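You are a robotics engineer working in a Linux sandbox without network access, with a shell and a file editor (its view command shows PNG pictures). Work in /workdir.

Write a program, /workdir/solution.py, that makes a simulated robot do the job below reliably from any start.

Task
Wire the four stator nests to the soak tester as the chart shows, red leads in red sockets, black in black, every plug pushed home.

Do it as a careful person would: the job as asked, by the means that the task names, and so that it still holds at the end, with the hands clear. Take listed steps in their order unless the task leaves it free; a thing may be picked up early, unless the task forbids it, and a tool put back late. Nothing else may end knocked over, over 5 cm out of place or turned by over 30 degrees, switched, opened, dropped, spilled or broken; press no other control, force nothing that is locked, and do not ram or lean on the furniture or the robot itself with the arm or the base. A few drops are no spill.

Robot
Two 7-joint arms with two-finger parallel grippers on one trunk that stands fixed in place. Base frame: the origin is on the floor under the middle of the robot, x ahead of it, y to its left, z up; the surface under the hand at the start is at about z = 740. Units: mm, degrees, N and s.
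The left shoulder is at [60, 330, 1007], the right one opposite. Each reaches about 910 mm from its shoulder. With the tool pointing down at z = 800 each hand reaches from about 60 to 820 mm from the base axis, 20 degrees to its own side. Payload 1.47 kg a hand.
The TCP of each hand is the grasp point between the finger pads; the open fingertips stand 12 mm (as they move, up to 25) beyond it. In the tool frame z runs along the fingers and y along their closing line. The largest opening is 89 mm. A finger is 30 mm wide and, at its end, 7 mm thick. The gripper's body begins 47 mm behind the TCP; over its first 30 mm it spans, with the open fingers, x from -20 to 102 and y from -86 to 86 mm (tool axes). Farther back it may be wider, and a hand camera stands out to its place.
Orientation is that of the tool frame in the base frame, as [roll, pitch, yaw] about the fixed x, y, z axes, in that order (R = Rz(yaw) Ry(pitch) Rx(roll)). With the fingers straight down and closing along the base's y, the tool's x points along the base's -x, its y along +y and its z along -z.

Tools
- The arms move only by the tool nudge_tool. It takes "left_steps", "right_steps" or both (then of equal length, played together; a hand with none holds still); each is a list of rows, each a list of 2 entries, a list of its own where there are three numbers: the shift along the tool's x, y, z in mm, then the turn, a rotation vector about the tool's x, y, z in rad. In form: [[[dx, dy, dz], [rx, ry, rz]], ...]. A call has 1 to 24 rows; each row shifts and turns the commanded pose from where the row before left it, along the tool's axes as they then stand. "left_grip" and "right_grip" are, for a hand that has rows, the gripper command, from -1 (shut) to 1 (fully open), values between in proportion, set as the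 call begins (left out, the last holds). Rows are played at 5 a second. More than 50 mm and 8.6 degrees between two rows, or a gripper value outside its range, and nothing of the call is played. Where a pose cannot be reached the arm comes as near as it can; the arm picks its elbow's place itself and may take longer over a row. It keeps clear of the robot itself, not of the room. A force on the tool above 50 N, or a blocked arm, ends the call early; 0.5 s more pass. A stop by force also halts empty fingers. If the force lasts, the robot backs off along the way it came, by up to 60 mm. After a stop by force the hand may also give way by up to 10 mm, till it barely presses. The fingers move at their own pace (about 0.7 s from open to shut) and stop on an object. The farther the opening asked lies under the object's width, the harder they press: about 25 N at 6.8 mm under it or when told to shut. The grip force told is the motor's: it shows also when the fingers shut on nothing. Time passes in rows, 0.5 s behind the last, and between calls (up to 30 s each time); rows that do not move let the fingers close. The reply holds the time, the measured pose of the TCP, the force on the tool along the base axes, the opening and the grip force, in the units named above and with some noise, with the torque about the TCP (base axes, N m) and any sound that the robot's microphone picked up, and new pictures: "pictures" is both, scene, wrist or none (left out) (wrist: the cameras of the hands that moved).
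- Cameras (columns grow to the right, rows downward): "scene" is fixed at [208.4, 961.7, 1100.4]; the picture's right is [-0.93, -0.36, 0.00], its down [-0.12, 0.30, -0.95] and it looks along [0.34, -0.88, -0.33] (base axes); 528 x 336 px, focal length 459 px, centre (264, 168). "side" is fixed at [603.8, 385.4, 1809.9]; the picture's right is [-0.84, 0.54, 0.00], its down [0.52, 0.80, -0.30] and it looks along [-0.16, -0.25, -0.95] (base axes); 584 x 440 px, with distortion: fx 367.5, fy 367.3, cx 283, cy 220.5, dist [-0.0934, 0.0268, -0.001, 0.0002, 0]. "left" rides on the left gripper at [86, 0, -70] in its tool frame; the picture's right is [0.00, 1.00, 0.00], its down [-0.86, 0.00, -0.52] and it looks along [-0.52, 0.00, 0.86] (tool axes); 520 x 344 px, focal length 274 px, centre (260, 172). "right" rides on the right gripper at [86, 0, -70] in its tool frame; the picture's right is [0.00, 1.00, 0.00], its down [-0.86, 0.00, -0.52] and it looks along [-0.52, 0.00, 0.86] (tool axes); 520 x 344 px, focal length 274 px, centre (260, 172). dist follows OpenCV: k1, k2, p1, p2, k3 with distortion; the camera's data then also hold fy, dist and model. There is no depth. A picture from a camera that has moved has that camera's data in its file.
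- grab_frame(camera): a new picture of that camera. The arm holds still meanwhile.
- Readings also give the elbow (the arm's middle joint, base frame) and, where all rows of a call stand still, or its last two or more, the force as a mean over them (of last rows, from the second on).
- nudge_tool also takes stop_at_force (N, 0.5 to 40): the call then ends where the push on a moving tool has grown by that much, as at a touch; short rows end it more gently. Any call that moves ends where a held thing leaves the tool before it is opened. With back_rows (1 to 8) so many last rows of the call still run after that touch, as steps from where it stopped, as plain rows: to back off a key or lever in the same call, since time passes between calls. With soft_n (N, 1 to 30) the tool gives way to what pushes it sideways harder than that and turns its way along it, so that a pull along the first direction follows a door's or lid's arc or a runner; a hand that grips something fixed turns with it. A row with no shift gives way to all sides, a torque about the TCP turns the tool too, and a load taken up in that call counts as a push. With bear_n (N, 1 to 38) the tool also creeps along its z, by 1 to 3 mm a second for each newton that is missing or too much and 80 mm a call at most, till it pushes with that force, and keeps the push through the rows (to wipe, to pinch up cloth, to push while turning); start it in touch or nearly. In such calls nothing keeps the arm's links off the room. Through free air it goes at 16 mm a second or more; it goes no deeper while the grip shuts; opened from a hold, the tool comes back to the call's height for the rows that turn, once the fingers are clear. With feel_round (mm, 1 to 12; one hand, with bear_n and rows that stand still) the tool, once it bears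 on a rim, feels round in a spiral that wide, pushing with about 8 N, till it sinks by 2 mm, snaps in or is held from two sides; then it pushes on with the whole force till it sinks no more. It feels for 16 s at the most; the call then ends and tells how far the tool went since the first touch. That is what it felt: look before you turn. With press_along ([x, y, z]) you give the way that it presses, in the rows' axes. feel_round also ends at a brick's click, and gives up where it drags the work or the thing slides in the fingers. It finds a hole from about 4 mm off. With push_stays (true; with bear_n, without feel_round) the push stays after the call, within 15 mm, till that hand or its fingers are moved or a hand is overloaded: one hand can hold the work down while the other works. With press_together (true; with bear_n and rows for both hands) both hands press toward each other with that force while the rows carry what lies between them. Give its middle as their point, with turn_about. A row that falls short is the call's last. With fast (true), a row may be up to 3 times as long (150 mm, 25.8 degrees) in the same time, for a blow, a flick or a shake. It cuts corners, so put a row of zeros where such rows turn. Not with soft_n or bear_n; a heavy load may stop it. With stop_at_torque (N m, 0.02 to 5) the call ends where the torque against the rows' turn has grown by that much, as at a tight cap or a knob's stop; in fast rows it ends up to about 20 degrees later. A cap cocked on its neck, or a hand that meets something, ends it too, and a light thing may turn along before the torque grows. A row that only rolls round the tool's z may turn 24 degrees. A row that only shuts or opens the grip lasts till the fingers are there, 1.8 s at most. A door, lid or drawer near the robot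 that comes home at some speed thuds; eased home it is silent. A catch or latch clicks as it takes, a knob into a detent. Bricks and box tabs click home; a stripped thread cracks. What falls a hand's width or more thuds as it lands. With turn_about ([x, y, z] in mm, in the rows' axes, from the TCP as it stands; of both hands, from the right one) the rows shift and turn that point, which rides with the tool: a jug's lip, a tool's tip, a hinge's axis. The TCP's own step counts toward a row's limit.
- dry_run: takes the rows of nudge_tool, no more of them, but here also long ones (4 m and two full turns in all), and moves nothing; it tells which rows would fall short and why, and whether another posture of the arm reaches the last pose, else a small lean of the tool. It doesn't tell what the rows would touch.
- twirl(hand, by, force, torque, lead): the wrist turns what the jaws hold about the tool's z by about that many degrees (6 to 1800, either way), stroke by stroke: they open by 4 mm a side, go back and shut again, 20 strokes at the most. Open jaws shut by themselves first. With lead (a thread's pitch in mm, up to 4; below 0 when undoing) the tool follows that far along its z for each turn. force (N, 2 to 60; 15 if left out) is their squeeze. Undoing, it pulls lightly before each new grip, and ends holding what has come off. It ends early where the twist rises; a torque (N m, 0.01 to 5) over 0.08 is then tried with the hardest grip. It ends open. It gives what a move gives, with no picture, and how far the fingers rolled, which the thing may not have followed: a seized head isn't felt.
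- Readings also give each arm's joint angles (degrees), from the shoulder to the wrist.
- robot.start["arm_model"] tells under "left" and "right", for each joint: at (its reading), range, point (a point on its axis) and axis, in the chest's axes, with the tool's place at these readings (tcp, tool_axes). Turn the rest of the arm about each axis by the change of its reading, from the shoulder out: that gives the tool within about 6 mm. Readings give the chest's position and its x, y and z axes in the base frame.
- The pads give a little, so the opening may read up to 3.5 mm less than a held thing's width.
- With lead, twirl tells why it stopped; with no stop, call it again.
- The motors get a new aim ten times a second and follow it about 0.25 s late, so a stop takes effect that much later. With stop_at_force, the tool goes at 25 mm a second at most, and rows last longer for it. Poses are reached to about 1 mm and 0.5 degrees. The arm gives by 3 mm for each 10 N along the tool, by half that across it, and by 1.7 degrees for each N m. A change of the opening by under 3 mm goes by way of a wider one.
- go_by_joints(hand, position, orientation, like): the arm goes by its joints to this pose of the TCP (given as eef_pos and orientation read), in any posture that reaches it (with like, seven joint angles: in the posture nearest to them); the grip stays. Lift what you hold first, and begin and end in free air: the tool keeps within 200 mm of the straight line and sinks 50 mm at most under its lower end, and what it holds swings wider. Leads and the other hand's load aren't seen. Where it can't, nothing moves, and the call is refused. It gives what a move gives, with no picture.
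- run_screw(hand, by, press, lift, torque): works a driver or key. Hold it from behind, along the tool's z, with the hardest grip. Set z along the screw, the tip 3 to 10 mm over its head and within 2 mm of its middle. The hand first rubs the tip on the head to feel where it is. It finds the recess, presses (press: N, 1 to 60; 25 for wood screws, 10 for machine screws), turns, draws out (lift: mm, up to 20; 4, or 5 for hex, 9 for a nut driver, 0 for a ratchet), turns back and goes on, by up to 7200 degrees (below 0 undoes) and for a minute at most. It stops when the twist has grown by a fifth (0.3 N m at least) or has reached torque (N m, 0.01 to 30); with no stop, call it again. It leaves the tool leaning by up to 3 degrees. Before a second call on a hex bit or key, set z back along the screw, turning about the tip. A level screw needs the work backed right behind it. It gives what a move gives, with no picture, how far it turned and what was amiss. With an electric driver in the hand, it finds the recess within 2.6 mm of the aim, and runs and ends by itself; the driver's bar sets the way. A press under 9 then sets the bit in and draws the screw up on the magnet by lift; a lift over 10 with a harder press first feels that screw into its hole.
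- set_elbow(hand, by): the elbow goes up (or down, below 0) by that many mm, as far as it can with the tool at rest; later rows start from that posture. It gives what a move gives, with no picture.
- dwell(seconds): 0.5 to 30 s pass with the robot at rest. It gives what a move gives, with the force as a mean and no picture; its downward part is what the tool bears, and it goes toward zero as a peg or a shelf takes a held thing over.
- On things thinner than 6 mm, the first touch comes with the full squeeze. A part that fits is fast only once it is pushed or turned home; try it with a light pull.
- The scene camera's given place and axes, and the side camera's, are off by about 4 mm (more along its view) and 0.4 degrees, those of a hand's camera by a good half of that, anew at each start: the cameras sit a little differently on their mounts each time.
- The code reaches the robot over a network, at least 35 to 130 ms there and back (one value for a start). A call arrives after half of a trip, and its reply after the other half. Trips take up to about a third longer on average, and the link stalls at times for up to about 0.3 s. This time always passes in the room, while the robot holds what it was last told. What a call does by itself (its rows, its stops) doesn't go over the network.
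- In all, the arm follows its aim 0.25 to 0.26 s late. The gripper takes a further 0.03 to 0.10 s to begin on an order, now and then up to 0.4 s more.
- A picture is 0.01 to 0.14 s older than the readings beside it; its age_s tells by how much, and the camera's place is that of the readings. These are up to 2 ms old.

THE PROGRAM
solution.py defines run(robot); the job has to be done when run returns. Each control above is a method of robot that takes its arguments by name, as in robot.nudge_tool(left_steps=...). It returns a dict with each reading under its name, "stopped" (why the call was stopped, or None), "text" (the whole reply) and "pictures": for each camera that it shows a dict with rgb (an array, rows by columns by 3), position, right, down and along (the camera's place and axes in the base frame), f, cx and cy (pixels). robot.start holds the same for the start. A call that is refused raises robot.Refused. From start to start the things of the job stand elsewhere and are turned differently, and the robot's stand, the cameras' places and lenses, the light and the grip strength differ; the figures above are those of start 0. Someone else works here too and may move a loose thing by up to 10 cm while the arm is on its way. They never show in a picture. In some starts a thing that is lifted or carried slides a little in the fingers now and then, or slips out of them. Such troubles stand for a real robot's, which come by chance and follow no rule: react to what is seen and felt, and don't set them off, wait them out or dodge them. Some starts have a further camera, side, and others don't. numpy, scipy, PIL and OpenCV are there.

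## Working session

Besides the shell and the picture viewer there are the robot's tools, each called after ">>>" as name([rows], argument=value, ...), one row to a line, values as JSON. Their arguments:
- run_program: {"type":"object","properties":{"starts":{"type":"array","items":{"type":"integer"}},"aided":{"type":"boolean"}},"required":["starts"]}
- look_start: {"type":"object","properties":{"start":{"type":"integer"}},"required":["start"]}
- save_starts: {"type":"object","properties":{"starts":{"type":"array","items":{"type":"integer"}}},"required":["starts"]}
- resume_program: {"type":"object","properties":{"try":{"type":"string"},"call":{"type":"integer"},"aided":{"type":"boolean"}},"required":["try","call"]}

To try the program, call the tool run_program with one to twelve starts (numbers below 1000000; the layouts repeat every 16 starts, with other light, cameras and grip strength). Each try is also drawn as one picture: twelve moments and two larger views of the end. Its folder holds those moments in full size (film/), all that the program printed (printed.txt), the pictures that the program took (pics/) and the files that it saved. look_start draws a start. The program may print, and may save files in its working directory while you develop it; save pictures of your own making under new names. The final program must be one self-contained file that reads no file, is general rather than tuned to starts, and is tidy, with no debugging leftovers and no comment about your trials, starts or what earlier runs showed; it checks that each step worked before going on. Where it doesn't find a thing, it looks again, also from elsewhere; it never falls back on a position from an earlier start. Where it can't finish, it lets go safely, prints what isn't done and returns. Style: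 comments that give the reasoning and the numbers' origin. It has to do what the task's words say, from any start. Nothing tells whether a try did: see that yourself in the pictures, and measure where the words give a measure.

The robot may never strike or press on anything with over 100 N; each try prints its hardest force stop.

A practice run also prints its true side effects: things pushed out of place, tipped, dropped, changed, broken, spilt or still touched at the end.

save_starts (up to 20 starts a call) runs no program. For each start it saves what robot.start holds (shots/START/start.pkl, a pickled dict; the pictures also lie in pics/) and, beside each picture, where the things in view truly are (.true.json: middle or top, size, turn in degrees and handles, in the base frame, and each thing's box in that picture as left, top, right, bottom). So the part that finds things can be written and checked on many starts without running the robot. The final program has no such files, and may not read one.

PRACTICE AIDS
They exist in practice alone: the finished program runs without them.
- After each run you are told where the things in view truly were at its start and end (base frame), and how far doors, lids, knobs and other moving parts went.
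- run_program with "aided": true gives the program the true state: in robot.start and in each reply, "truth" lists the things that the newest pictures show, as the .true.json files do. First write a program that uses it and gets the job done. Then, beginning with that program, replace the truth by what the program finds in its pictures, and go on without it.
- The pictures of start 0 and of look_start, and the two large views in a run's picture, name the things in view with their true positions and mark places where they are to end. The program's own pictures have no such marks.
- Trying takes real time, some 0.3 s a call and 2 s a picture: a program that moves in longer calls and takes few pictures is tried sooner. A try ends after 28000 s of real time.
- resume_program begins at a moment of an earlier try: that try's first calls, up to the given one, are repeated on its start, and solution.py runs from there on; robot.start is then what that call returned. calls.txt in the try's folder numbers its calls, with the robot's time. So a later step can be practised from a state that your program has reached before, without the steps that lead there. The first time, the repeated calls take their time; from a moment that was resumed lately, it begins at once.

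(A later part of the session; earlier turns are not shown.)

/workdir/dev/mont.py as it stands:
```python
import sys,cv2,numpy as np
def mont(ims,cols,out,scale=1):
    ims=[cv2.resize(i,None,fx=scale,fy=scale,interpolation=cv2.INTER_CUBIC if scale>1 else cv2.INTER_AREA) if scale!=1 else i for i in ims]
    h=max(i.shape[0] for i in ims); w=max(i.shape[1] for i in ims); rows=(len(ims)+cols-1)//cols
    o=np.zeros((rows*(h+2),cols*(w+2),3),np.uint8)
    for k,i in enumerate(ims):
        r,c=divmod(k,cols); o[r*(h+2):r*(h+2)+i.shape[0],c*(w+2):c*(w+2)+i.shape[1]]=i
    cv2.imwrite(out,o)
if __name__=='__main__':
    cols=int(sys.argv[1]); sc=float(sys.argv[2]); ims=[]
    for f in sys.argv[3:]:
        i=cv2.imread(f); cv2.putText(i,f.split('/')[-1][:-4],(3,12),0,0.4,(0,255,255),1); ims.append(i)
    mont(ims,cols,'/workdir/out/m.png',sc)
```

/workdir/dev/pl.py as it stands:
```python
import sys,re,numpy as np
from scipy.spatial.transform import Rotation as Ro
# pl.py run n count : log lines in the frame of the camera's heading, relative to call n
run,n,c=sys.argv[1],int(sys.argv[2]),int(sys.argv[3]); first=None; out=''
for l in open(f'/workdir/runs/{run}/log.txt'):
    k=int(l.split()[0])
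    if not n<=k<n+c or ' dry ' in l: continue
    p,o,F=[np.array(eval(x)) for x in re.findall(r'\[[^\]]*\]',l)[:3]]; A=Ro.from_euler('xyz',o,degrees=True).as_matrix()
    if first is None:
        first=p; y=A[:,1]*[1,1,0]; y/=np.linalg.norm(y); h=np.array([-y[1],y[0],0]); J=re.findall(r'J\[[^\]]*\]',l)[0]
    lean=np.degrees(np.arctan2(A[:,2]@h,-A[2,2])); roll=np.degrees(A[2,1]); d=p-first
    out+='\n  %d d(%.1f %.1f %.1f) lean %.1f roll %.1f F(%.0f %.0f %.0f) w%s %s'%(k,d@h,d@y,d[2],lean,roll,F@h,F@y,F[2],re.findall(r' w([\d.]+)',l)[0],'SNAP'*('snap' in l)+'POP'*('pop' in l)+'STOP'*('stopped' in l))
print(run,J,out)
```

>>> run_program(starts=[97,100,101,102,104,105,107,108,109,110])

```text
start 97: the program ran to its end; ended at 1351 s after 749 calls; force stops 0; side effects: none; picture: runs/024_start97/film.png
truly, at the start (base frame, mm): red lead middle [558.0, 449.0, 743.0]; red plug middle [505.0, 354.0, 746.0], turned -19.0 degrees; red plug middle [540.0, 341.0, 746.0], turned -18.0 degrees; black lead middle [571.0, -338.0, 744.0]; black plug middle [502.0, -256.0, 746.0], turned 27.0 degrees; black plug middle [534.0, -232.0, 746.0], turned 26.0 degrees; red lead middle [586.0, -340.0, 744.0]; red plug middle [590.0, -232.0, 746.0], turned 152.0 degrees; red plug middle [630.0, -238.0, 746.0], turned 168.0 degrees; black lead middle [595.0, 489.0, 743.0]; black plug middle [600.0, 380.0, 746.0], turned -24.0 degrees; black plug middle [636.0, 388.0, 746.0], turned 21.0 degrees; red lead middle [712.0, 455.0, 743.0]; red plug middle [702.0, 346.0, 746.0], turned 9.0 degrees; red plug middle [739.0, 349.0, 746.0], turned 120.0 degrees; black lead middle [689.0, -332.0, 743.0]
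truly, at the end (base frame, mm): red lead middle [705.0, 165.0, 834.0]; red plug middle [604.0, 144.0, 782.0], turned 117.0 degrees; red plug middle [717.0, 243.0, 782.0], turned 165.0 degrees; black lead middle [705.0, -24.0, 837.0]; black plug middle [604.0, -1.0, 782.0], turned -105.0 degrees; black plug middle [717.0, -99.0, 782.0], turned 171.0 degrees; red lead middle [703.0, 28.0, 817.0]; red plug middle [604.0, -51.0, 782.0], turned 169.0 degrees; red plug middle [717.0, 145.0, 782.0], turned 116.0 degrees; black lead middle [702.0, 120.0, 816.0]; black plug middle [604.0, 195.0, 782.0], turned -146.0 degrees; black plug middle [717.0, -1.0, 782.0], turned -104.0 degrees; red lead middle [700.0, 169.0, 809.0]; red plug middle [604.0, 243.0, 782.0], turned -160.0 degrees; red plug middle [717.0, 47.0, 782.0], turned -125.0 degrees; black lead middle [700.0, -22.0, 809.0]
the chart says A to 2, B to 4, C to 1, D to 3
right hand: the lead's other plug is not seen within reach
all eight leads are wired
real 2026 s, cpu 113

start 100: the program ran to its end; ended at 1544 s after 851 calls; force stops 0; side effects: none; picture: runs/024_start100/film.png
truly, at the start (base frame, mm): red lead middle [454.0, 484.0, 743.0]; red plug middle [424.0, 378.0, 746.0], turned -1.0 degrees; red plug middle [462.0, 375.0, 746.0], turned 109.0 degrees; black lead middle [381.0, -312.0, 742.0]; black plug middle [418.0, -208.0, 746.0], turned 151.0 degrees; black plug middle [451.0, -227.0, 746.0], turned 151.0 degrees; red lead middle [498.0, -319.0, 743.0]; red plug middle [495.0, -210.0, 746.0], turned 178.0 degrees; red plug middle [533.0, -216.0, 746.0], turned -154.0 degrees; black lead middle [525.0, 464.0, 743.0]; black plug middle [510.0, 355.0, 746.0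], turned 175.0 degrees; black plug middle [548.0, 357.0, 746.0], turned 12.0 degrees; red lead middle [611.0, 487.0, 745.0]; red plug middle [585.0, 380.0, 746.0], turned 179.0 degrees; red plug middle [623.0, 379.0, 746.0], turned 177.0 degrees; black lead middle [593.0, -316.0, 743.0]
truly, at the end (base frame, mm): red lead middle [568.0, 145.0, 788.0]; red plug middle [617.0, 47.0, 782.0], turned 171.0 degrees; red plug middle [504.0, 243.0, 782.0], turned -146.0 degrees; black lead middle [591.0, -13.0, 841.0]; black plug middle [504.0, -1.0, 782.0], turned -113.0 degrees; black plug middle [617.0, -99.0, 782.0], turned -147.0 degrees; red lead middle [578.0, 45.0, 833.0]; red plug middle [617.0, 145.0, 783.0], turned -122.0 degrees; red plug middle [504.0, -51.0, 782.0], turned -179.0 degrees; black lead middle [575.0, 102.0, 796.0]; black plug middle [617.0, -1.0, 782.0], turned 156.0 degrees; black plug middle [504.0, 195.0, 782.0], turned -149.0 degrees; red lead middle [540.0, 232.0, 842.0]; red plug middle [617.0, 243.0, 782.0], turned 140.0 degrees; red plug middle [504.0, 145.0, 782.0], turned -41.0 degrees; black lead middle [577.0, -2.0, 800.0]
the chart says A to 2, B to 4, C to 1, D to 3
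left hand: the plug cannot be gripped anew there
left hand: a finger comes down on something
right hand: the lead's other plug is not seen within reach
all eight leads are wired
real 2304 s, cpu 125

start 101: the program ran to its end; ended at 1228 s after 673 calls; force stops 0; side effects: none; picture: runs/024_start101/film.png
truly, at the start (base frame, mm): red lead middle [532.0, 425.0, 743.0]; red plug middle [505.0, 319.0, 746.0], turned 1.0 degrees; red plug middle [543.0, 316.0, 746.0], turned 111.0 degrees; black lead middle [533.0, -311.0, 743.0]; black plug middle [516.0, -203.0, 746.0], turned -8.0 degrees; black plug middle [554.0, -204.0, 746.0], turned -173.0 degrees; red lead middle [608.0, -325.0, 743.0]; red plug middle [593.0, -217.0, 746.0], turned -175.0 degrees; red plug middle [631.0, -218.0, 746.0], turned -148.0 degrees; black lead middle [609.0, 447.0, 743.0]; black plug middle [604.0, 338.0, 746.0], turned 180.0 degrees; black plug middle [642.0, 343.0, 746.0], turned 17.0 degrees; red lead middle [712.0, 452.0, 743.0]; red plug middle [678.0, 347.0, 746.0], turned -3.0 degrees; red plug middle [716.0, 342.0, 746.0], turned 107.0 degrees; black lead middle [726.0, -323.0, 743.0]
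truly, at the end (base frame, mm): red lead middle [708.0, 168.0, 833.0]; red plug middle [604.0, 145.0, 782.0], turned 132.0 degrees; red plug middle [717.0, 243.0, 782.0], turned 160.0 degrees; black lead middle [708.0, -20.0, 837.0]; black plug middle [717.0, -99.0, 782.0], turned 170.0 degrees; black plug middle [604.0, -1.0, 782.0], turned 141.0 degrees; red lead middle [672.0, 48.0, 798.0]; red plug middle [717.0, 145.0, 782.0], turned -132.0 degrees; red plug middle [604.0, -51.0, 782.0], turned 158.0 degrees; black lead middle [702.0, 118.0, 816.0]; black plug middle [604.0, 195.0, 782.0], turned -160.0 degrees; black plug middle [717.0, -1.0, 782.0], turned -102.0 degrees; red lead middle [700.0, 168.0, 807.0]; red plug middle [604.0, 243.0, 782.0], turned -160.0 degrees; red plug middle [717.0, 47.0, 782.0], turned -117.0 degrees; black lead middle [701.0, -23.0, 810.0]
the chart says A to 2, B to 4, C to 1, D to 3
all eight leads are wired
real 1883 s, cpu 99

start 102: the program ran to its end; ended at 1245 s after 704 calls; force stops 0; side effects: none; picture: runs/024_start102/film.png
truly, at the start (base frame, mm): red lead middle [540.0, 506.0, 744.0]; red plug middle [479.0, 413.0, 746.0], turned 152.0 degrees; red plug middle [515.0, 401.0, 746.0], turned 157.0 degrees; black lead middle [465.0, -271.0, 743.0]; black plug middle [473.0, -161.0, 746.0], turned -21.0 degrees; black plug middle [510.0, -171.0, 746.0], turned 174.0 degrees; red lead middle [565.0, -280.0, 743.0]; red plug middle [550.0, -172.0, 746.0], turned -175.0 degrees; red plug middle [588.0, -174.0, 746.0], turned -148.0 degrees; black lead middle [590.0, 476.0, 744.0]; black plug middle [573.0, 370.0, 746.0], turned -180.0 degrees; black plug middle [610.0, 366.0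, 746.0], turned -176.0 degrees; red lead middle [682.0, 477.0, 743.0]; red plug middle [658.0, 370.0, 746.0], turned 2.0 degrees; red plug middle [695.0, 369.0, 746.0], turned 112.0 degrees; black lead middle [666.0, -231.0, 743.0]
truly, at the end (base frame, mm): red lead middle [620.0, 194.0, 793.0]; red plug middle [667.0, 97.0, 782.0], turned 149.0 degrees; red plug middle [554.0, 293.0, 782.0], turned -159.0 degrees; black lead middle [637.0, 35.0, 809.0]; black plug middle [554.0, 49.0, 782.0], turned -107.0 degrees; black plug middle [667.0, -49.0, 782.0], turned -151.0 degrees; red lead middle [654.0, 75.0, 834.0]; red plug middle [554.0, 97.0, 782.0], turned -127.0 degrees; red plug middle [667.0, -1.0, 782.0], turned 178.0 degrees; black lead middle [652.0, 178.0, 839.0]; black plug middle [554.0, 147.0, 782.0], turned 92.0 degrees; black plug middle [667.0, 245.0, 782.0], turned -128.0 degrees; red lead middle [632.0, 213.0, 798.0]; red plug middle [554.0, 195.0, 782.0], turned 124.0 degrees; red plug middle [667.0, 292.0, 782.0], turned 150.0 degrees; black lead middle [649.0, 27.0, 808.0]
the chart says A to 2, B to 4, C to 1, D to 3
all eight leads are wired
real 1970 s, cpu 105

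start 104: the program ran to its end; ended at 5768 s after 2493 calls; force stops 0; side effects: none; picture: runs/024_start104/film.png
truly, at the start (base frame, mm): red lead middle [455.0, 476.0, 743.0]; red plug middle [396.0, 384.0, 746.0], turned -18.0 degrees; red plug middle [430.0, 369.0, 746.0], turned 92.0 degrees; black lead middle [435.0, -245.0, 743.0]; black plug middle [419.0, -137.0, 746.0], turned -8.0 degrees; black plug middle [457.0, -138.0, 746.0], turned -174.0 degrees; red lead middle [571.0, -289.0, 744.0]; red plug middle [513.0, -197.0, 746.0], turned -156.0 degrees; red plug middle [548.0, -182.0, 746.0], turned -161.0 degrees; black lead middle [547.0, 486.0, 744.0]; black plug middle [515.0, 377.0, 746.0], turned 170.0 degrees; black plug middle [553.0, 382.0, 746.0], turned 174.0 degrees; red lead middle [592.0, 510.0, 743.0]; red plug middle [596.0, 402.0, 746.0], turned 10.0 degrees; red plug middle [634.0, 408.0, 746.0], turned 13.0 degrees; black lead middle [622.0, -286.0, 743.0]
truly, at the end (base frame, mm): red lead middle [606.0, 216.0, 832.0]; red plug middle [504.0, 195.0, 782.0], turned 124.0 degrees; red plug middle [617.0, 293.0, 782.0], turned 168.0 degrees; black lead middle [601.0, 11.0, 802.0]; black plug middle [504.0, 49.0, 782.0], turned -113.0 degrees; black plug middle [617.0, -50.0, 782.0], turned -157.0 degrees; red lead middle [637.0, -17.0, 797.0]; red plug middle [605.0, 0.0, 779.0], turned 34.0 degrees; red plug middle [631.0, -93.0, 746.0], turned 67.0 degrees; black lead middle [588.0, 197.0, 827.0]; black plug middle [504.0, 147.0, 782.0], turned -42.0 degrees; black plug middle [617.0, 245.0, 782.0], turned 29.0 degrees; red lead middle [598.0, 216.0, 802.0]; red plug middle [504.0, 293.0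, 782.0], turned -156.0 degrees; red plug middle [617.0, 97.0, 782.0], turned -105.0 degrees; black lead middle [597.0, 28.0, 802.0]
the chart says A to 2, B to 4, C to 1, D to 3
left hand: the plug cannot be made out between the fingers
left hand: the plug cannot be made out between the fingers
right hand: the plug does not go home
right hand: the plug does not go home
right hand: the fingers do not close well on the plug
right hand: the plug has slipped out of the fingers
right hand: the lead's other plug is not seen within reach
right hand: the plug has slipped out of the fingers
right hand: the plug does not go home
right hand: the plug does not go home
right hand: the plug does not go home
right hand: the plug does not go home
right hand: the plug does not go home
right hand: the fingers do not close well on the plug
right hand: the plug does not go home
right hand: the plug does not go home
right hand: the plug does not go home
right hand: the plug does not go home
right hand: no plug that is wanted is seen within reach
right hand: no plug that is wanted is seen within reach
right hand: no plug that is wanted is seen within reach
not done: red D to red 3
real 12301 s, cpu 248

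start 105: the program ran to its end; ended at 1367 s after 769 calls; force stops 0; side effects: none; picture: runs/024_start105/film.png
truly, at the start (base frame, mm): red lead middle [383.0, 462.0, 743.0]; red plug middle [385.0, 352.0, 746.0], turned 17.0 degrees; red plug middle [422.0, 360.0, 746.0], turned 127.0 degrees; black lead middle [410.0, -320.0, 743.0]; black plug middle [371.0, -218.0, 746.0], turned 5.0 degrees; black plug middle [408.0, -211.0, 746.0], turned -161.0 degrees; red lead middle [498.0, -346.0, 743.0]; red plug middle [463.0, -243.0, 746.0], turned -164.0 degrees; red plug middle [500.0, -237.0, 746.0], turned -137.0 degrees; black lead middle [487.0, 492.0, 743.0]; black plug middle [472.0, 384.0, 746.0], turned 174.0 degrees; black plug middle [510.0, 385.0, 746.0], turned 149.0 degrees; red lead middle [508.0, 417.0, 746.0]; red plug middle [541.0, 316.0, 746.0], turned 37.0 degrees; red plug middle [576.0, 331.0, 746.0], turned -160.0 degrees; black lead middle [594.0, -337.0, 743.0]
truly, at the end (base frame, mm): red lead middle [552.0, 165.0, 832.0]; red plug middle [454.0, 145.0, 782.0], turned 130.0 degrees; red plug middle [567.0, 243.0, 782.0], turned 172.0 degrees; black lead middle [533.0, -33.0, 823.0]; black plug middle [454.0, -1.0, 782.0], turned -112.0 degrees; black plug middle [567.0, -99.0, 782.0], turned -147.0 degrees; red lead middle [515.0, 53.0, 799.0]; red plug middle [567.0, 145.0, 782.0], turned -149.0 degrees; red plug middle [454.0, -51.0, 782.0], turned -165.0 degrees; black lead middle [554.0, 114.0, 824.0]; black plug middle [454.0, 195.0, 782.0], turned -156.0 degrees; black plug middle [567.0, -1.0, 782.0], turned 43.0 degrees; red lead middle [502.0, 134.0, 804.0]; red plug middle [454.0,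 243.0, 782.0], turned -158.0 degrees; red plug middle [567.0, 47.0, 782.0], turned -27.0 degrees; black lead middle [532.0, 1.0, 809.0]
the chart says A to 2, B to 4, C to 1, D to 3
right hand: the plug does not go home
all eight leads are wired
real 2163 s, cpu 102

start 107: the program ran to its end; ended at 3265 s after 1512 calls; force stops 0; side effects: none; picture: runs/024_start107/film.png
truly, at the start (base frame, mm): red lead middle [449.0, 485.0, 743.0]; red plug middle [459.0, 376.0, 746.0], turned 21.0 degrees; red plug middle [496.0, 386.0, 746.0], turned 131.0 degrees; black lead middle [493.0, -303.0, 744.0]; black plug middle [468.0, -196.0, 746.0], turned -174.0 degrees; black plug middle [506.0, -195.0, 746.0], turned 180.0 degrees; red lead middle [549.0, -289.0, 743.0]; red plug middle [564.0, -182.0, 746.0], turned 179.0 degrees; red plug middle [600.0, -192.0, 746.0], turned -62.0 degrees; black lead middle [595.0, 440.0, 743.0]; black plug middle [563.0, 335.0, 746.0], turned 166.0 degrees; black plug middle [601.0, 331.0, 746.0], turned 3.0 degrees; red lead middle [682.0, 455.0, 743.0]; red plug middle [645.0, 352.0, 746.0], turned -5.0 degrees; red plug middle [682.0, 346.0, 746.0], turned 106.0 degrees; black lead middle [657.0, -310.0, 743.0]
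truly, at the end (base frame, mm): red lead middle [644.0, 161.0, 823.0]; red plug middle [554.0, 145.0, 782.0], turned 105.0 degrees; red plug middle [667.0, 243.0, 782.0], turned 172.0 degrees; black lead middle [633.0, -16.0, 804.0]; black plug middle [554.0, -99.0, 782.0], turned 157.0 degrees; black plug middle [667.0, 97.0, 782.0], turned 54.0 degrees; red lead middle [652.0, 38.0, 825.0]; red plug middle [554.0, -51.0, 782.0], turned 180.0 degrees; red plug middle [667.0, 145.0, 782.0], turned -12.0 degrees; black lead middle [607.0, 92.0, 794.0]; black plug middle [667.0, -1.0, 783.0], turned -130.0 degrees; black plug middle [554.0, 195.0, 782.0], turned -174.0 degrees; red lead middle [648.0, 167.0, 806.0]; red plug middle [554.0, 243.0, 782.0], turned -157.0 degrees; red plug middle [667.0, 47.0, 782.0], turned -121.0 degrees; black lead middle [651.0, -27.0, 838.0]
the chart says A to 2, B to 4, C to 1, D to 3
left hand: the plug cannot be gripped anew there
right hand: the plug does not go home
right hand: the fingers do not close well on the plug
right hand: the plug does not go home
left hand: the plug does not go home
left hand: the plug does not go home
left hand: the plug does not go home
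right hand: the plug cannot be gripped anew there
all eight leads are wired
real 5367 s, cpu 171

start 108: the program ran to its end; ended at 1390 s after 818 calls; force stops 0; side effects: none; picture: runs/024_start108/film.png
truly, at the start (base frame, mm): red lead middle [412.0, 472.0, 743.0]; red plug middle [407.0, 362.0, 746.0], turned 13.0 degrees; red plug middle [445.0, 367.0, 746.0], turned 123.0 degrees; black lead middle [403.0, -307.0, 743.0]; black plug middle [392.0, -198.0, 746.0], turned -10.0 degrees; black plug middle [430.0, -201.0, 746.0], turned -176.0 degrees; red lead middle [529.0, -329.0, 743.0]; red plug middle [517.0, -217.0, 746.0], turned 177.0 degrees; red plug middle [555.0, -226.0, 746.0], turned 179.0 degrees; black lead middle [476.0, 476.0, 743.0]; black plug middle [481.0, 367.0, 746.0], turned -175.0 degrees; black plug middle [519.0, 375.0, 746.0], turned 22.0 degrees; red lead middle [563.0, 441.0, 743.0]; red plug middle [565.0, 332.0, 746.0], turned 16.0 degrees; red plug middle [602.0, 339.0, 746.0], turned 126.0 degrees; black lead middle [575.0, -347.0, 744.0]
truly, at the end (base frame, mm): red lead middle [607.0, 166.0, 834.0]; red plug middle [504.0, 145.0, 782.0], turned 117.0 degrees; red plug middle [617.0, 243.0, 782.0], turned 169.0 degrees; black lead middle [572.0, -2.0, 794.0]; black plug middle [617.0, 97.0, 782.0], turned -171.0 degrees; black plug middle [504.0, -99.0, 782.0], turned 170.0 degrees; red lead middle [592.0, 9.0, 826.0]; red plug middle [504.0, 47.0, 782.0], turned -129.0 degrees; red plug middle [617.0, -51.0, 782.0], turned -179.0 degrees; black lead middle [569.0, 97.0, 796.0]; black plug middle [617.0, -1.0, 782.0], turned 168.0 degrees; black plug middle [504.0, 195.0, 782.0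], turned -159.0 degrees; red lead middle [601.0, 166.0, 810.0]; red plug middle [504.0, 243.0, 782.0], turned -179.0 degrees; red plug middle [617.0, 47.0, 782.0], turned -97.0 degrees; black lead middle [590.0, -34.0, 815.0]
the chart says A to 2, B to 4, C to 1, D to 3
right hand: the lead's other plug is not seen within reach
right hand: the plug is not where it was seen
all eight leads are wired
real 2042 s, cpu 113

start 109: the program ran to its end; ended at 3485 s after 1801 calls; force stops 0; side effects: none; picture: runs/024_start109/film.png
truly, at the start (base frame, mm): red lead middle [486.0, 470.0, 743.0]; red plug middle [462.0, 363.0, 746.0], turned 2.0 degrees; red plug middle [500.0, 361.0, 746.0], turned 112.0 degrees; black lead middle [529.0, -334.0, 744.0]; black plug middle [460.0, -246.0, 746.0], turned 26.0 degrees; black plug middle [495.0, -231.0, 746.0], turned 29.0 degrees; red lead middle [562.0, -337.0, 744.0]; red plug middle [568.0, -227.0, 746.0], turned 170.0 degrees; red plug middle [604.0, -237.0, 746.0], turned 169.0 degrees; black lead middle [588.0, 466.0, 743.0]; black plug middle [575.0, 357.0, 746.0], turned 176.0 degrees; black plug middle [613.0, 359.0, 746.0], turned 13.0 degrees; red lead middle [672.0, 463.0, 743.0]; red plug middle [658.0, 355.0, 746.0], turned 8.0 degrees; red plug middle [696.0, 356.0, 746.0], turned 118.0 degrees; black lead middle [629.0, -279.0, 743.0]
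truly, at the end (base frame, mm): red lead middle [625.0, 144.0, 801.0]; red plug middle [667.0, 47.0, 782.0], turned 150.0 degrees; red plug middle [554.0, 243.0, 782.0], turned -155.0 degrees; black lead middle [523.0, -336.0, 743.0]; black plug middle [459.0, -247.0, 746.0], turned -52.0 degrees; black plug middle [495.0, -231.0, 746.0], turned -96.0 degrees; red lead middle [549.0, -154.0, 777.0]; red plug middle [554.0, -51.0, 782.0], turned 107.0 degrees; red plug middle [522.0, -253.0, 747.0], turned -16.0 degrees; black lead middle [648.0, 109.0, 801.0]; black plug middle [554.0, 195.0, 782.0], turned -162.0 degrees; black plug middle [667.0, -1.0, 782.0], turned 29.0 degrees; red lead middle [649.0, 162.0, 816.0]; red plug middle [554.0, 145.0, 782.0], turned 103.0 degrees; red plug middle [667.0, 243.0, 782.0], turned 171.0 degrees; black lead middle [620.0, -1.0, 794.0]
the chart says A to 2, B to 4, C to 1, D to 3
right hand: the lead's other plug is not seen within reach
left hand: there is no way to socket red 2
right hand: the plug does not go home
right hand: the plug does not go home
right hand: the plug does not go home
right hand: the right hand was stopped: stopped in row 4 (right hand): the force on the tool changed by as much as was asked; the commanded pose now lies on the row's line, as far along as the tool got
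right hand: the fingers do not close well on the plug
right hand: the plug does not go home
right hand: the fingers do not close well on the plug
right hand: the plug does not go home
right hand: the plug does not go home
right hand: the fingers do not close well on the plug
right hand: the fingers do not close well on the plug
right hand: the fingers do not close well on the plug
right hand: the fingers do not close well on the plug
right hand: the fingers do not close well on the plug
not done: red 4 to red B, black D to black 3
real 6476 s, cpu 223

start 110: the program ran to its end; ended at 1135 s after 662 calls; force stops 0; side effects: none; picture: runs/024_start110/film.png
truly, at the start (base frame, mm): red lead middle [434.0, 408.0, 744.0]; red plug middle [399.0, 305.0, 746.0], turned 171.0 degrees; red plug middle [434.0, 299.0, 746.0], turned 175.0 degrees; black lead middle [463.0, -351.0, 743.0]; black plug middle [403.0, -261.0, 746.0], turned 24.0 degrees; black plug middle [436.0, -243.0, 746.0], turned 24.0 degrees; red lead middle [504.0, -398.0, 743.0]; red plug middle [480.0, -284.0, 746.0], turned 171.0 degrees; red plug middle [537.0, -298.0, 746.0], turned -5.0 degrees; black lead middle [479.0, 369.0, 743.0]; black plug middle [522.0, 268.0, 746.0], turned -160.0 degrees; black plug middle [553.0, 290.0, 746.0], turned 45.0 degrees; red lead middle [628.0, 387.0, 743.0]; red plug middle [614.0, 279.0, 746.0], turned 8.0 degrees; red plug middle [652.0, 280.0, 746.0], turned 118.0 degrees; black lead middle [608.0, -395.0, 743.0]
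truly, at the end (base frame, mm): red lead middle [584.0, 129.0, 811.0]; red plug middle [504.0, 95.0, 782.0], turned 120.0 degrees; red plug middle [617.0, 193.0, 782.0], turned 152.0 degrees; black lead middle [590.0, -79.0, 815.0]; black plug middle [504.0, -51.0, 782.0], turned -115.0 degrees; black plug middle [617.0, -149.0, 782.0], turned -150.0 degrees; red lead middle [580.0, -12.0, 817.0]; red plug middle [617.0, 95.0, 782.0], turned -134.0 degrees; red plug middle [504.0, -101.0, 782.0], turned 171.0 degrees; black lead middle [601.0, 56.0, 834.0]; black plug middle [504.0, 145.0, 782.0], turned 177.0 degrees; black plug middle [617.0, -51.0, 782.0], turned 10.0 degrees; red lead middle [601.0, 117.0, 808.0]; red plug middle [504.0, 193.0, 782.0], turned -162.0 degrees; red plug middle [617.0, -3.0, 782.0], turned -120.0 degrees; black lead middle [601.0, -71.0, 809.0]
the chart says A to 2, B to 4, C to 1, D to 3
all eight leads are wired
real 1793 s, cpu 93
```

```bash
cd /workdir; python3 dev/pp.py 024_start109 | cut -c1-420
```

```text
== 024_start109
82 TAKE [500,363] -94 s0.75 SP [510,494] 100 256 0.2 > red 1 -170 f103[1.7,12.7] 15.9 16
116 TAKE [521,465] 130 d226/31 s0 > red C -170 f137[0.5,11.6] 15.5 15.7
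152 TAKE [689,-188] 66 s-1.25 SP [651,-367] -70 286 0.1 > black 4 160 f173[1.2,10.9] 14.9 14.9
186 TAKE [666,-333] -82 d261/37 s-2.25 s-0.5 > black B 160 wipe 1 -0.6 to 20 0.7 f218[0.9,10.1] 14.1 14.3
233 TAKE [575,358] -86 s-2.5 s0 SP [554,480] 90 286 -0.3 > black 1 -170 f258[1.2,12.1] 15.2 15.4
271 TAKE [582,450] 115 d257/41 s-2.25 s0.5 > black C -170 f297[2.1,11.9] 15.4 15.4
312 TAKE [786,-195] 71 s-1 SP [667,-336] -90 286 -0.4 > red D -180 f331[0.8,11] 15.4 15.4
344 loose [] of 2 2
344 TROUBLE the lead's other plug is not seen within reach
357 loose [] of 2 2
357 PULL OUT
367 !! heard: pop SP [617,-332] -100 286 0.4 > red D -150 f380[1.5,11.4] 14.1 14.2
393 TAKE [620,-311] -114 d265/21 s0 > red 3 -150 f412[2.3,11.4] 15.5 15.5
427 TAKE [696,358] -87 s-0.25 SP [667,498] 90 256 0.0 > red A 160 f451[2,11] 15.1 15.3
464 TAKE [681,475] 110 d234/27 s-1.5
474 TROUBLE there is no way to socket red 2
492 FETCH [680,473] 111 20 0 cl 0.01 to [671,483] 90.0 d232/28 s3.75 s1.25 > red 2 150 f527[1.4,10.7] 15.2 15.7
542 TAKE [568,-229] 79 60 -15 s1 SP [603,-332] -80 286 -0.2 > red 4 160 f567[1.1,11.3] 15.5 15.3
580 TAKE [618,-339] -80 d296/16 s-1.25 > red B -160 f598[2.3,10.7] 12.9? 13.2? regrip 4 12.3 13.9? 14.3? regrip -4 12.3 wipe 1 -3.5 to 20 0.9 f629[2.1,7.1] 11.5? 11.2? regrip 4 12.5 17.4? 16.6? regrip -4 12.6 wipe -1 -2.8 to 20 0.3 f658[1.4,8.8] 9.6? 9.9? regrip 4 12.2 11.8? 12.3? regrip -4 12.2 wipe 1 1.1 to 20 0.4 f682[5.1,1.1]
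686 TROUBLE the plug does not go home
705 TAKE [714,-206] 87 d224/51 s-1.75 > red B 170 wipe 1 -0.4 to 21 0.1 f729[1.4,10.2] 11.7? 11.7? regrip 4 11.9 13.2? 14.1? regrip -4 12.1 wipe -1 -4.0 to 20 0.5 f754[4.1,7.7] 10.1? 10.3?
760 TROUBLE the plug does not go home
773 votes (0,0) True [0,1]
773 votes (1,3) True [1,0]
785 PULL OUT
793 !! heard: pop SP [651,-319] -70 286 0.0 > red 4 -160 f804[0.4,9] 14.5 14.7
817 FETCH [668,-289] -136 20 0 to [650,-299] -75.0 d265/34 s4.5 s6 s0.25 > red B -160 wipe -1 -1.7 to 20 0.8 f861[3.5,1.4] wipe 1 -1.4 to 20 -0.0 f870[7.2,7.3] 13.4? 13.6?
876 TROUBLE the plug does not go home
883 !! heard: thud
895 FETCH [714,-167] -53 -25 -15 cl 0.1 to [650,-279] -75.0 d199/42
907 TROUBLE the right hand was stopped: stopped in row 4 (right hand): the force on the tool changed by as much as was asked; the commanded pose now lies on the row's line,as far al
920 votes (0,0) True [0,1]
920 votes (1,3) True [1,0]
932 PULL OUT
939 !! heard: pop SP [696,-298] -60 286 0.2 > red 4 160 f950[1.2,10.4] 15 14.8
963 FETCH [662,-277] -99 20 0 to [650,-299] -75.0 d251/41 touch 2.3
972 TROUBLE the fingers do not close well on the plug
989 TAKE [663,-299] -90 d272/34 s-2.5 s-0.75 > red B 170 wipe 1 -0.3 to 21 0.6 f1018[1.2,10.5] 12.2? 12.2? regrip 4 12.3 13.6? 14.5? regrip -4 12.9 wipe -1 -5.8 to 19 1.9 f1046[1.1,8.1] 10.4? 10.3? regrip 4 12.1 11.4? 11.6? regrip -4 13.0 wipe 1 0.1 to 20 0.6 f1067[1.1,7.5] 7.9? 7.9?
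1073 TROUBLE the plug does not go home
1086 votes (0,0) True [0,1]
1086 votes (1,3) True [1,0]
1098 PULL OUT
1106 !! heard: pop SP [554,-336] -90 286 0.5 > red 4 100 f1118[1.3,10.5] 14.8 14.9
1131 FETCH [562,-241] 3 0 0 cl 0.01 to [590,-299] -90.0 d192/95 s-3.75 s-2.75 s-3.5 s-4.5 s-4.5 s-6
1172 TROUBLE the fingers do not close well on the plug
1189 FETCH [589,-267] -77 20 0 to [630,-299] -75.0 d220/32 s0.75 > red B -160 wipe 1 -0.6 to 19 0.0 f1222[2,10.6] 12.9? 13.5? regrip 4 11.9 15.1? 15.7? regrip -4 12.4 wipe -1 -4.8 to 18 1.1 f1250[1.2,8.8] 12.4? 13? regrip 4 12.0 14.3? 15.1? regrip -4 12.3 wipe 1 -1.8 to 21 1.0 f1273[6,0.8] wipe -1 -0.6 to 20 1.5 f1285[4.9,0.9]
1289 TROUBLE the plug does not go home
1302 votes (0,0) True [0,1]
1302 votes (1,3) True [1,0]
1314 PULL OUT
1321 !! heard: pop SP [737,-270] -50 286 0.6 > red 4 130 f1334[0.9,8.9] 14.4 14.5
1347 TAKE [656,-212] 51 cl 0.01 d192/99 s1.75 > red B 170 wipe 1 -2.1 to 20 0.7 f1370[1.7,5.3] wipe -1 -2.9 to 20 0.2 f1382[5.9,12] 14.4? 14.4?
1388 TROUBLE the plug does not go home
1397 !! heard: thud
1407 FETCH [523,-215] 0 0 0 cl 0.02 to [590,-299] -90.0 d169/175 s-12 s-12 s-12 s-12 s-12 s-12
1445 TROUBLE the fingers do not close well on the plug
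1456 votes (0,0) True [0,1]
1456 votes (1,3) True [1,0]
1468 PULL OUT
1477 !! heard: pop SP [603,-332] -80 286 0.8 > red 4 -160 f1487[0.3,9.2] 14.5 14.5
1500 FETCH [598,-227] -123 20 0 to [630,-299] -75.0 d182/105 touch 2.6
1509 TROUBLE the fingers do not close well on the plug
1526 FETCH [588,-243] -129 20 0 to [630,-299] -75.0 d196/90
1546 TROUBLE the fingers do not close well on the plug
1557 votes (0,0) True [0,1]
1557 votes (1,3) True [1,0]
1569 PULL OUT
1577 !! heard: pop SP [593,-273] -80 226 0.8 > red 4 160 f1587[1,10.6] 14.9 15.1
1600 FETCH [580,-231] -140 20 0 to [630,-299] -75.0 d183/44
1620 TROUBLE the fingers do not close well on the plug
1637 FETCH [625,-243] -94 20 0 to [630,-299] -75.0 d206/57
1658 TROUBLE the fingers do not close well on the plug
1669 votes (0,0) True [0,1]
1669 votes (1,3) True [1,0]
1681 PULL OUT
1689 !! heard: pop SP [504,-332] -100 286 1.1 > red 4 100 f1703[1.5,10.3] 14.7 14.8
1718 TAKE [804,323] -85 60 15 cl 0.01 d212/50 s1.5 SP [667,480] 90 286 -0.4 > black A -170 f1740[2,11.9] 15.8 15.9
1753 TAKE [681,481] 87 d288/14 s-1.5 > black 2 170 f1774[0.9,10.3] 14.5 14.6
1787 votes (0,7) True [0,1]
1787 votes (1,3) True [0,0]
```

```bash
cd /workdir && cat dev/vm.py; ls runs/024_start109/v0{59,6,7}*.pkl | tr '\n' ' ' | sed 's/runs.024_start109.//g'; python3 dev/pl.py 024_start109 594 22
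```

```text
import sys,glob,pickle,cv2,numpy as np; sys.path.insert(0,'/workdir/dev')
from mont import mont
# vm.py run cols scale n1 n2 ... (nearest saved view at or before n; a:b ranges; 'end')
run,cols,sc=sys.argv[1],int(sys.argv[2]),float(sys.argv[3]); fs=sorted(glob.glob(f'/workdir/runs/{run}/v0*.pkl')+glob.glob(f'/workdir/runs/{run}/v1*.pkl')); ns=[int(f[-8:-4]) for f in fs]; ims=[]
for a in sys.argv[4:]:
    if a=='end': ims.append(cv2.imread(f'/workdir/runs/{run}/end.png')); continue
    sel=[n for n in ns if int(a.split(':')[0])<=n<=int(a.split(':')[1])] if ':' in a else [max(n for n in ns if n<=int(a))]
    for n in sel:
        i=pickle.load(open(fs[ns.index(n)],'rb'))['rgb'][...,::-1].copy(); cv2.putText(i,str(n),(3,16),0,0.6,(0,255,255),2); ims.append(i)
mont(ims,cols,'/workdir/out/m.png',sc)
v0595.pkl v0601.pkl v0609.pkl v0617.pkl v0620.pkl v0632.pkl v0638.pkl v0643.pkl v0661.pkl v0668.pkl v0672.pkl v0683.pkl v0696.pkl v0699.pkl v0702.pkl v0705.pkl v0709.pkl v0715.pkl v0720.pkl v0732.pkl v0738.pkl v0742.pkl v0757.pkl v0770.pkl v0773.pkl v0776.pkl v0779.pkl v0782.pkl v0785.pkl 024_start109 J[50, 46, -13, 80, -5, 27, -154] 
  594 d(0.0 0.0 0.0) lean -30.2 roll -0.3 F(1 0 0) w12.0 
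  596 d(3.6 0.9 -45.3) lean -30.2 roll 0.1 F(0 1 -0) w12.0 
  597 d(2.3 -0.1 -45.5) lean -30.2 roll 0.1 F(-0 0 1) w12.0 
  598 d(1.2 1.1 -57.6) lean -31.9 roll -0.8 F(-1 -0 0) w12.3 STOP
  599 d(1.2 0.7 -60.1) lean -32.5 roll -0.6 F(-1 -1 7) w12.3 
  600 d(1.0 1.1 -60.4) lean -32.5 roll -0.7 F(2 0 8) w12.3 
  602 d(1.0 0.9 -60.5) lean -32.5 roll -0.7 F(-1 1 1) w16.8 
  603 d(3.1 -1.3 -61.7) lean -29.5 roll -0.2 F(1 1 0) w17.2 
  604 d(2.6 -0.9 -55.8) lean -30.4 roll 0.2 F(-1 -0 1) w17.2 
  605 d(2.2 -0.2 -55.9) lean -30.1 roll -0.3 F(0 -0 -1) w17.2 
  606 d(2.1 -0.2 -54.9) lean -30.1 roll -0.3 F(-1 -0 -0) w12.3 
  607 d(1.4 0.3 -56.5) lean -31.1 roll 0.2 F(3 -1 9) w12.3 
  608 d(0.9 0.5 -56.9) lean -31.0 roll 0.3 F(-0 -0 6) w12.3 
  610 d(0.8 0.6 -57.0) lean -31.0 roll 0.2 F(-0 1 0) w17.1 
  611 d(2.2 -0.8 -62.4) lean -29.7 roll 0.0 F(-1 1 6) w16.6 
  612 d(2.4 -0.8 -62.4) lean -30.1 roll -0.1 F(-0 0 4) w17.2 
  613 d(2.5 -0.7 -62.4) lean -29.9 roll -0.3 F(-0 -0 3) w17.2 
  614 d(2.6 0.3 -62.6) lean -30.2 roll 0.1 F(-1 -1 1) w17.2 
  615 d(2.9 0.6 -61.8) lean -30.2 roll 0.2 F(1 -0 0) w17.2 
```

```bash
cd /workdir && python3 dev/vm.py 024_start109 3 1.15 595 601 609 617 638 668 720 732 742
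```

```text
(no output)
```

View /workdir/out/m.png

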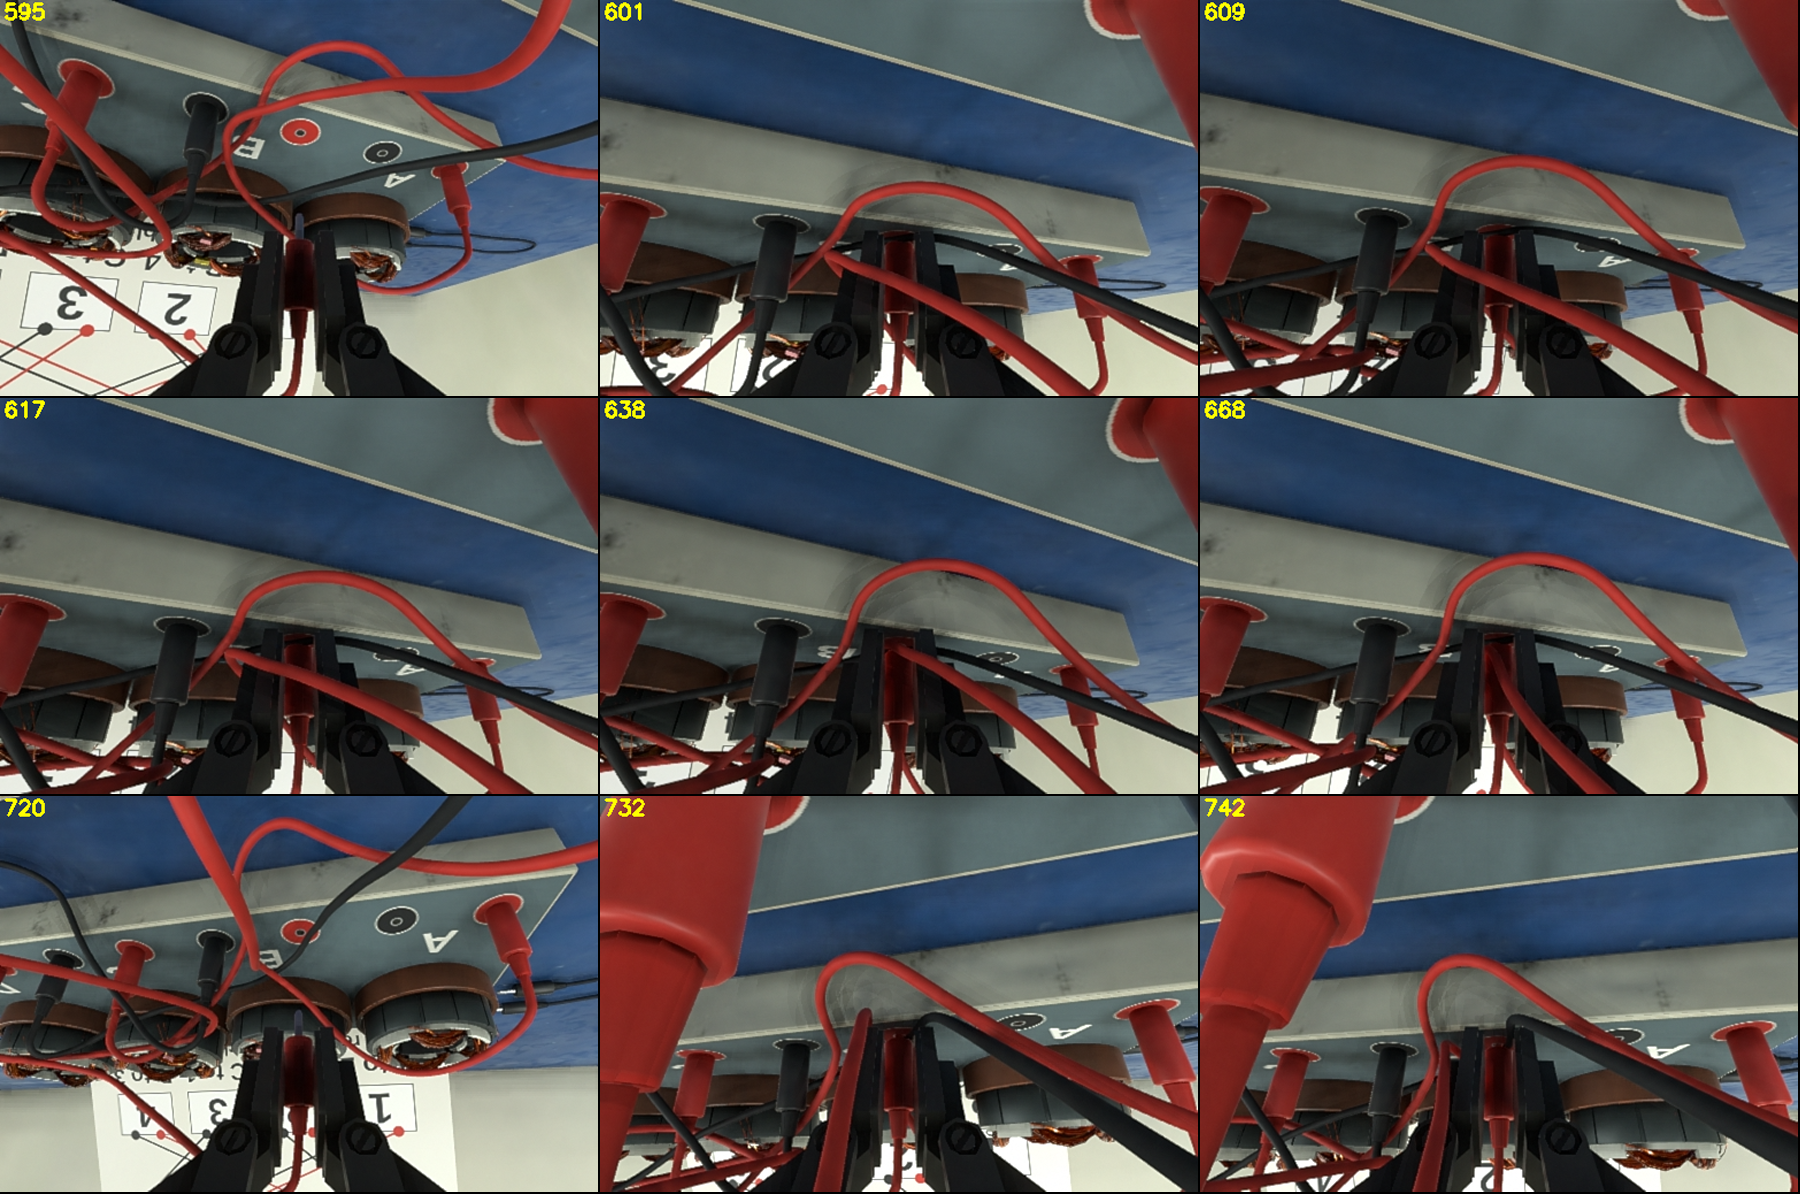

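```bash
cd /workdir && python3 dev/pp.py -q 024_start104 0 1500 | grep -v votes | cut -c1-330; python3 dev/pp.py -q 024_start107 024_start105 | grep -v votes | cut -c1-330
```

```text
== 024_start104
119 FETCH [621,576] 67 20 0 to [601,553] 90.0 d307/24 s5.5 s1.25 > red C -170 f151[1.4,12.7] 16.3 16.7
352 TAKE [500,-251] -111 d251/35 s0.5 > red B -180 f371[0.8,7.2] 14.2 14.4 ASIDE [507,381] -167 at [621,410] -170 0 [22,72] cord 3.3
444 FETCH [641,449] 113 20 0 to [601,493] 90.0 d207/84 s-4.75(c0.62)
467 TROUBLE the plug cannot be made out between the fingers
484 FETCH [605,472] 112 20 0 to [601,493] 90.0 d228/22 s-12(c0.74)
503 TROUBLE the plug cannot be made out between the fingers
526 PULL OUT
537 !! heard: pop SP [568,526] 100 286 -0.3 > black A -160 f549[0.7,8.9] 15.1 15.6
781 TAKE [520,-210] 154 s-1 SP [617,-286] -90 286 -0.4 > red D -170 f805[2.6,11.8] 13.3? 14.1? regrip 4 12.8 15.2? 15.7? regrip -4 12.5 wipe 1 -2.8 to 19 0.6 f835[5.9,3.6] wipe -1 -3.6 to 20 1.4 f848[5.9,10.1] 10.2? 10.4?
854 TROUBLE the plug does not go home
863 !! heard: thud
873 TAKE [369,-205] -49 cl 0.05 s-4.5 s0.25 SP [567,-282] -100 286 -0.3 > red D 160 f899[0.8,12.1] 14.5? 15.2? regrip 4 12.4 17.9? 19.2? regrip -4 13.0 wipe 1 -5.9 to 20 1.6 f923[0.8,10.2] 12.1? 12.2? regrip 4 12.8 14.2? 15.7? regrip -4 12.3 wipe -1 -1.1 to 20 0.6 f953[2.3,9.5] 10.1? 9.9? regrip 4 12.5 13.2? 13.6? regrip -4 12.5
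994 TROUBLE the plug does not go home
1019 FETCH [740,-144] -166 0 0 to [700,-149] 105.0 close [2,-6,0] 10 0.93
1028 TROUBLE the fingers do not close well on the plug
1047 TAKE [627,-96] 137 60 -30 cl 0.13 s-12/14.3 s-1(c0.99)/11.5
1065 TROUBLE the plug has slipped out of the fingers
1082 FETCH [768,-140] -158 -25 15 to [720,-309] -90.0 s4.25 s0.75 SP [666,-282] -80 286 -0.3 > red D -170 f1119[2.6,11.7] 14.2? 15.1? regrip 4 12.1 17? 18.6? regrip -4 12.6 wipe 1 -5.4 to 19 0.9 f1147[1.1,9.9] 13.4? 13.3? regrip 4 12.3 16.5 16.4
1168 TROUBLE the lead's other plug is not seen within reach
1181 PULL OUT
1192 !! heard: pop SP [519,-269] -110 286 -0.1 > red D 110 wipe -1 3.6 to 21 0.3 f1209[0.9,19.3] 21.2? 21.3?
1214 TROUBLE the plug has slipped out of the fingers
1235 FETCH [512,-151] -163 20 0 to [500,-149] 120.0 d92/197 s8 s5 s2.5 s2.25 s0.75 SP [714,-269] -70 286 0.0 > red D 140 f1283[2.5,12.4] 14.6? 16.3? regrip 4 12.7 18.7? 20.5? regrip -4 12.2 wipe -1 -5.3 to 21 0.3 f1307[2.2,12.7] 13? 13.2? regrip 4 12.2 16? 16.2? regrip -4 12.3 wipe 1 -1.5 to 11 0.3 f1333[1.7,11.5] 11.5? 11.6? re
1375 TROUBLE the plug does not go home
1394 TAKE [574,-178] 124 s0.75 SP [474,-248] -120 286 0.0 > red D -170 wipe -1 -1.1 to 20 -0.2 f1420[2.7,11.2] 13.2? 13.4? regrip 4 12.2 15.4? 16? regrip -4 12.6 wipe 1 -3.8 to 21 1.9 f1450[1.5,10.2] 10.4? 10.3? regrip 4 12.2 13.5? 13.5? regrip -4 12.3 wipe -1 -0.6 to 18 0.1 f1475[0.7,8] 11.4? 11.7? regrip 4 11.8 12.4? 13.2? reg
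== 024_start107
135 TROUBLE the plug cannot be gripped anew there
219 TAKE [518,-349] -127 60 15 cl 0.09 d254/34 s1 > black B 170 f239[4.1,4.2] wipe 1 -4.1 to 20 0.3 f251[5.1,0.1] wipe -1 -0.2 to 20 1.4 f261[5.7,-0.1] wipe 1 -0.0 to 19 0.5 f271[6,-0.2]
275 TROUBLE the plug does not go home
302 TROUBLE the fingers do not close well on the plug
325 PULL OUT
331 !! heard: pop SP [457,-367] -110 286 0.2 > black 4 140 f341[0.5,10.4] 14.9 15.1
354 FETCH [486,-303] 0 0 0 to [471,-319] -105.0 d217/70 s4.75 s0 > black B -160 f386[0.8,8] 17.5? 16.9? regrip 4 12.4 18.3? 18.3? regrip -4 11.9 wipe 1 -6.6 to 20 0.8 f412[12.6,17.3] 26.2? 32.3?
418 TROUBLE the plug does not go home
437 TAKE [743,-205] 109 60 -15 cl 0.06 d218/45 s7.5 s-3.5 s-2 s-2.25 s-3 s-1.75 > black B 170 f475[1.7,10.6] 15.1 15.1
526 TAKE [564,437] 108 d243/44 s-1.5 > black C -170 wipe -1 0.7 to 20 0.7 f548[1.2,9.9] 12.7? 13.7? regrip 4 12.3 15.8? 17? regrip -4 12.5 wipe 1 -3.9 to 21 0.9 f571[3.9,7.6] 11.6? 11.6? regrip 4 12.2 13.1? 13.8? regrip -4 12.7 wipe -1 -2.1 to 20 0.9 f596[1.3,8] 9.6? 9.8? regrip 4 12.1 13.8? 13.8? regrip -4 12.3 wipe 1 0.3 to 20
640 TROUBLE the plug does not go home
659 PULL OUT
668 !! heard: pop SP [604,476] 80 286 -0.1 > black 1 -140 f679[0.4,11.6] 16.3 16.5
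692 FETCH [601,438] 45 0 0 to [591,443] 90.0 d249/38 s3.25 s2.75 s0.75 > black C 160 wipe -1 -0.7 to 10 0.5 f734[2.3,11.4] 13.3? 13.8? regrip 4 12.2 15.2? 16.2? regrip -4 12.7 wipe 1 -5.6 to 20 0.7 f757[4.9,3.8] wipe -1 -3.2 to 20 -0.4 f769[7.4,4] wipe 1 -3.9 to 20 0.4 f780[4.3,3.3]
784 TROUBLE the plug does not go home
803 TAKE [713,365] -62 d234/50 s-1.75 > black C -170 wipe -1 -0.1 to 19 1.2 f826[1.7,11.4] 13.5? 14? regrip 4 12.5 15.6? 16.4? regrip -4 12.2 wipe 1 -3.9 to 20 2.2 f853[1.4,7.4] 11.2? 11.3? regrip 4 12.3 13.2? 14.2? regrip -4 12.7 wipe -1 -0.8 to 21 0.2 f876[2,7.4] 10.3? 10.4? regrip 4 12.4 12.7? 12.9? regrip -4 12.3 wipe 1 -0.4
920 TROUBLE the plug does not go home
945 PULL OUT
953 !! heard: pop SP [652,463] 70 286 0.2 > black 1 160 f964[0.6,8.7] 14.9 15.4
977 FETCH [658,404] 37 0 0 to [651,423] 75.0 d235/59 s-8 s-2.75 s-1.5 > black C -120 wipe 1 0.7 to 20 0.3 f1018[1.3,11] 13.2? 13.4? regrip 4 12.2 14.7? 15.6? regrip -4 12.8 wipe -1 -3.7 to 19 0.9 f1045[0.1,9.8]
1046 !! left hand out of reach,approached as far as the arm can: row 3 (row 3: the arm is stretched; short by 0.0 mm and 0.0 degrees) 9.7?
1047 !! left hand out of reach,approached as far as the arm can: row 1,2,3 (row 1: the arm is stretched; short by 0.0 mm and 0.0 degrees) 10? regrip 4 12.5 14 14.3
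1215 TAKE [794,-188] 87 60 -15 cl 0.02 s2 SP [570,-319] -110 286 -0.1 > red D -170 wipe -1 -0.9 to 21 1.2 f1239[2.7,10.8] 15.6 15.8
1252 FETCH [661,-254] -112 20 0 cl 0.09 to [591,-299] -105.0 d205/112 touch 3.5 touch 4.6
1267 TROUBLE the plug cannot be gripped anew there
1318 TAKE [496,388] -75 s0 SP [667,498] 90 256 0.0 > red A 160 f1338[3.2,12.2] 15.6 15.9
1444 FETCH [684,-323] -117 20 0 to [671,-319] -90.0 d226/63 s4.5 s4.5 s2.75 s0.75 > black 3 -160 f1485[2.1,9.6] 14.4 14.3
== 024_start105
113 TAKE [479,463] 111 cl 0.05 d223/43 touch 2.5 s1 > red C -170 f132[1.6,13.5] 17.9 17.9
184 TAKE [383,-352] -138 cl 0.09 d264/31 s-2.5 s-0.25 > black B -180 f206[3.5,2.5] wipe 1 -2.4 to 20 0.6 f219[6.4,7.1] 9.8? 11.4?
225 TROUBLE the plug does not go home
244 loose [(208,46,0.89,True),(143,225,0.85,False)] of 3 2
244 FETCH [600,-245] 179 20 45 cl 0.09 to [570,-299] -75.0 s-9.25 s-6 s0 > black B 150 f279[1.5,11.2] 16 16.1
329 FETCH [478,463] 119 20 0 to [470,463] 90.0 d270/30 s4.75 s1.25 > black C -170 wipe 1 0.4 to 19 0.8 f366[0.4,12.8] 18.3 18.9
482 FETCH [603,450] 117 20 0 to [590,463] 90.0 d258/47 s1 > black 2 160 f514[0.4,13.6] 16.8 18
529 TAKE [676,-210] 76 s0.25 SP [567,-336] -90 286 -0.4 > red D -170 f549[2,13.6] 17.8 17.9
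562 FETCH [608,-295] -115 20 0 to [630,-319] -75.0 d248/58 s-7.5 s-5.5 s-0.25 > red 3 -160 f599[0.6,11.2] 16.1 16.2
650 TAKE [460,439] 147 60 -15 d225/62 s0.75 > red 2 160 f670[0.3,13.9] 17.2 17.6
```

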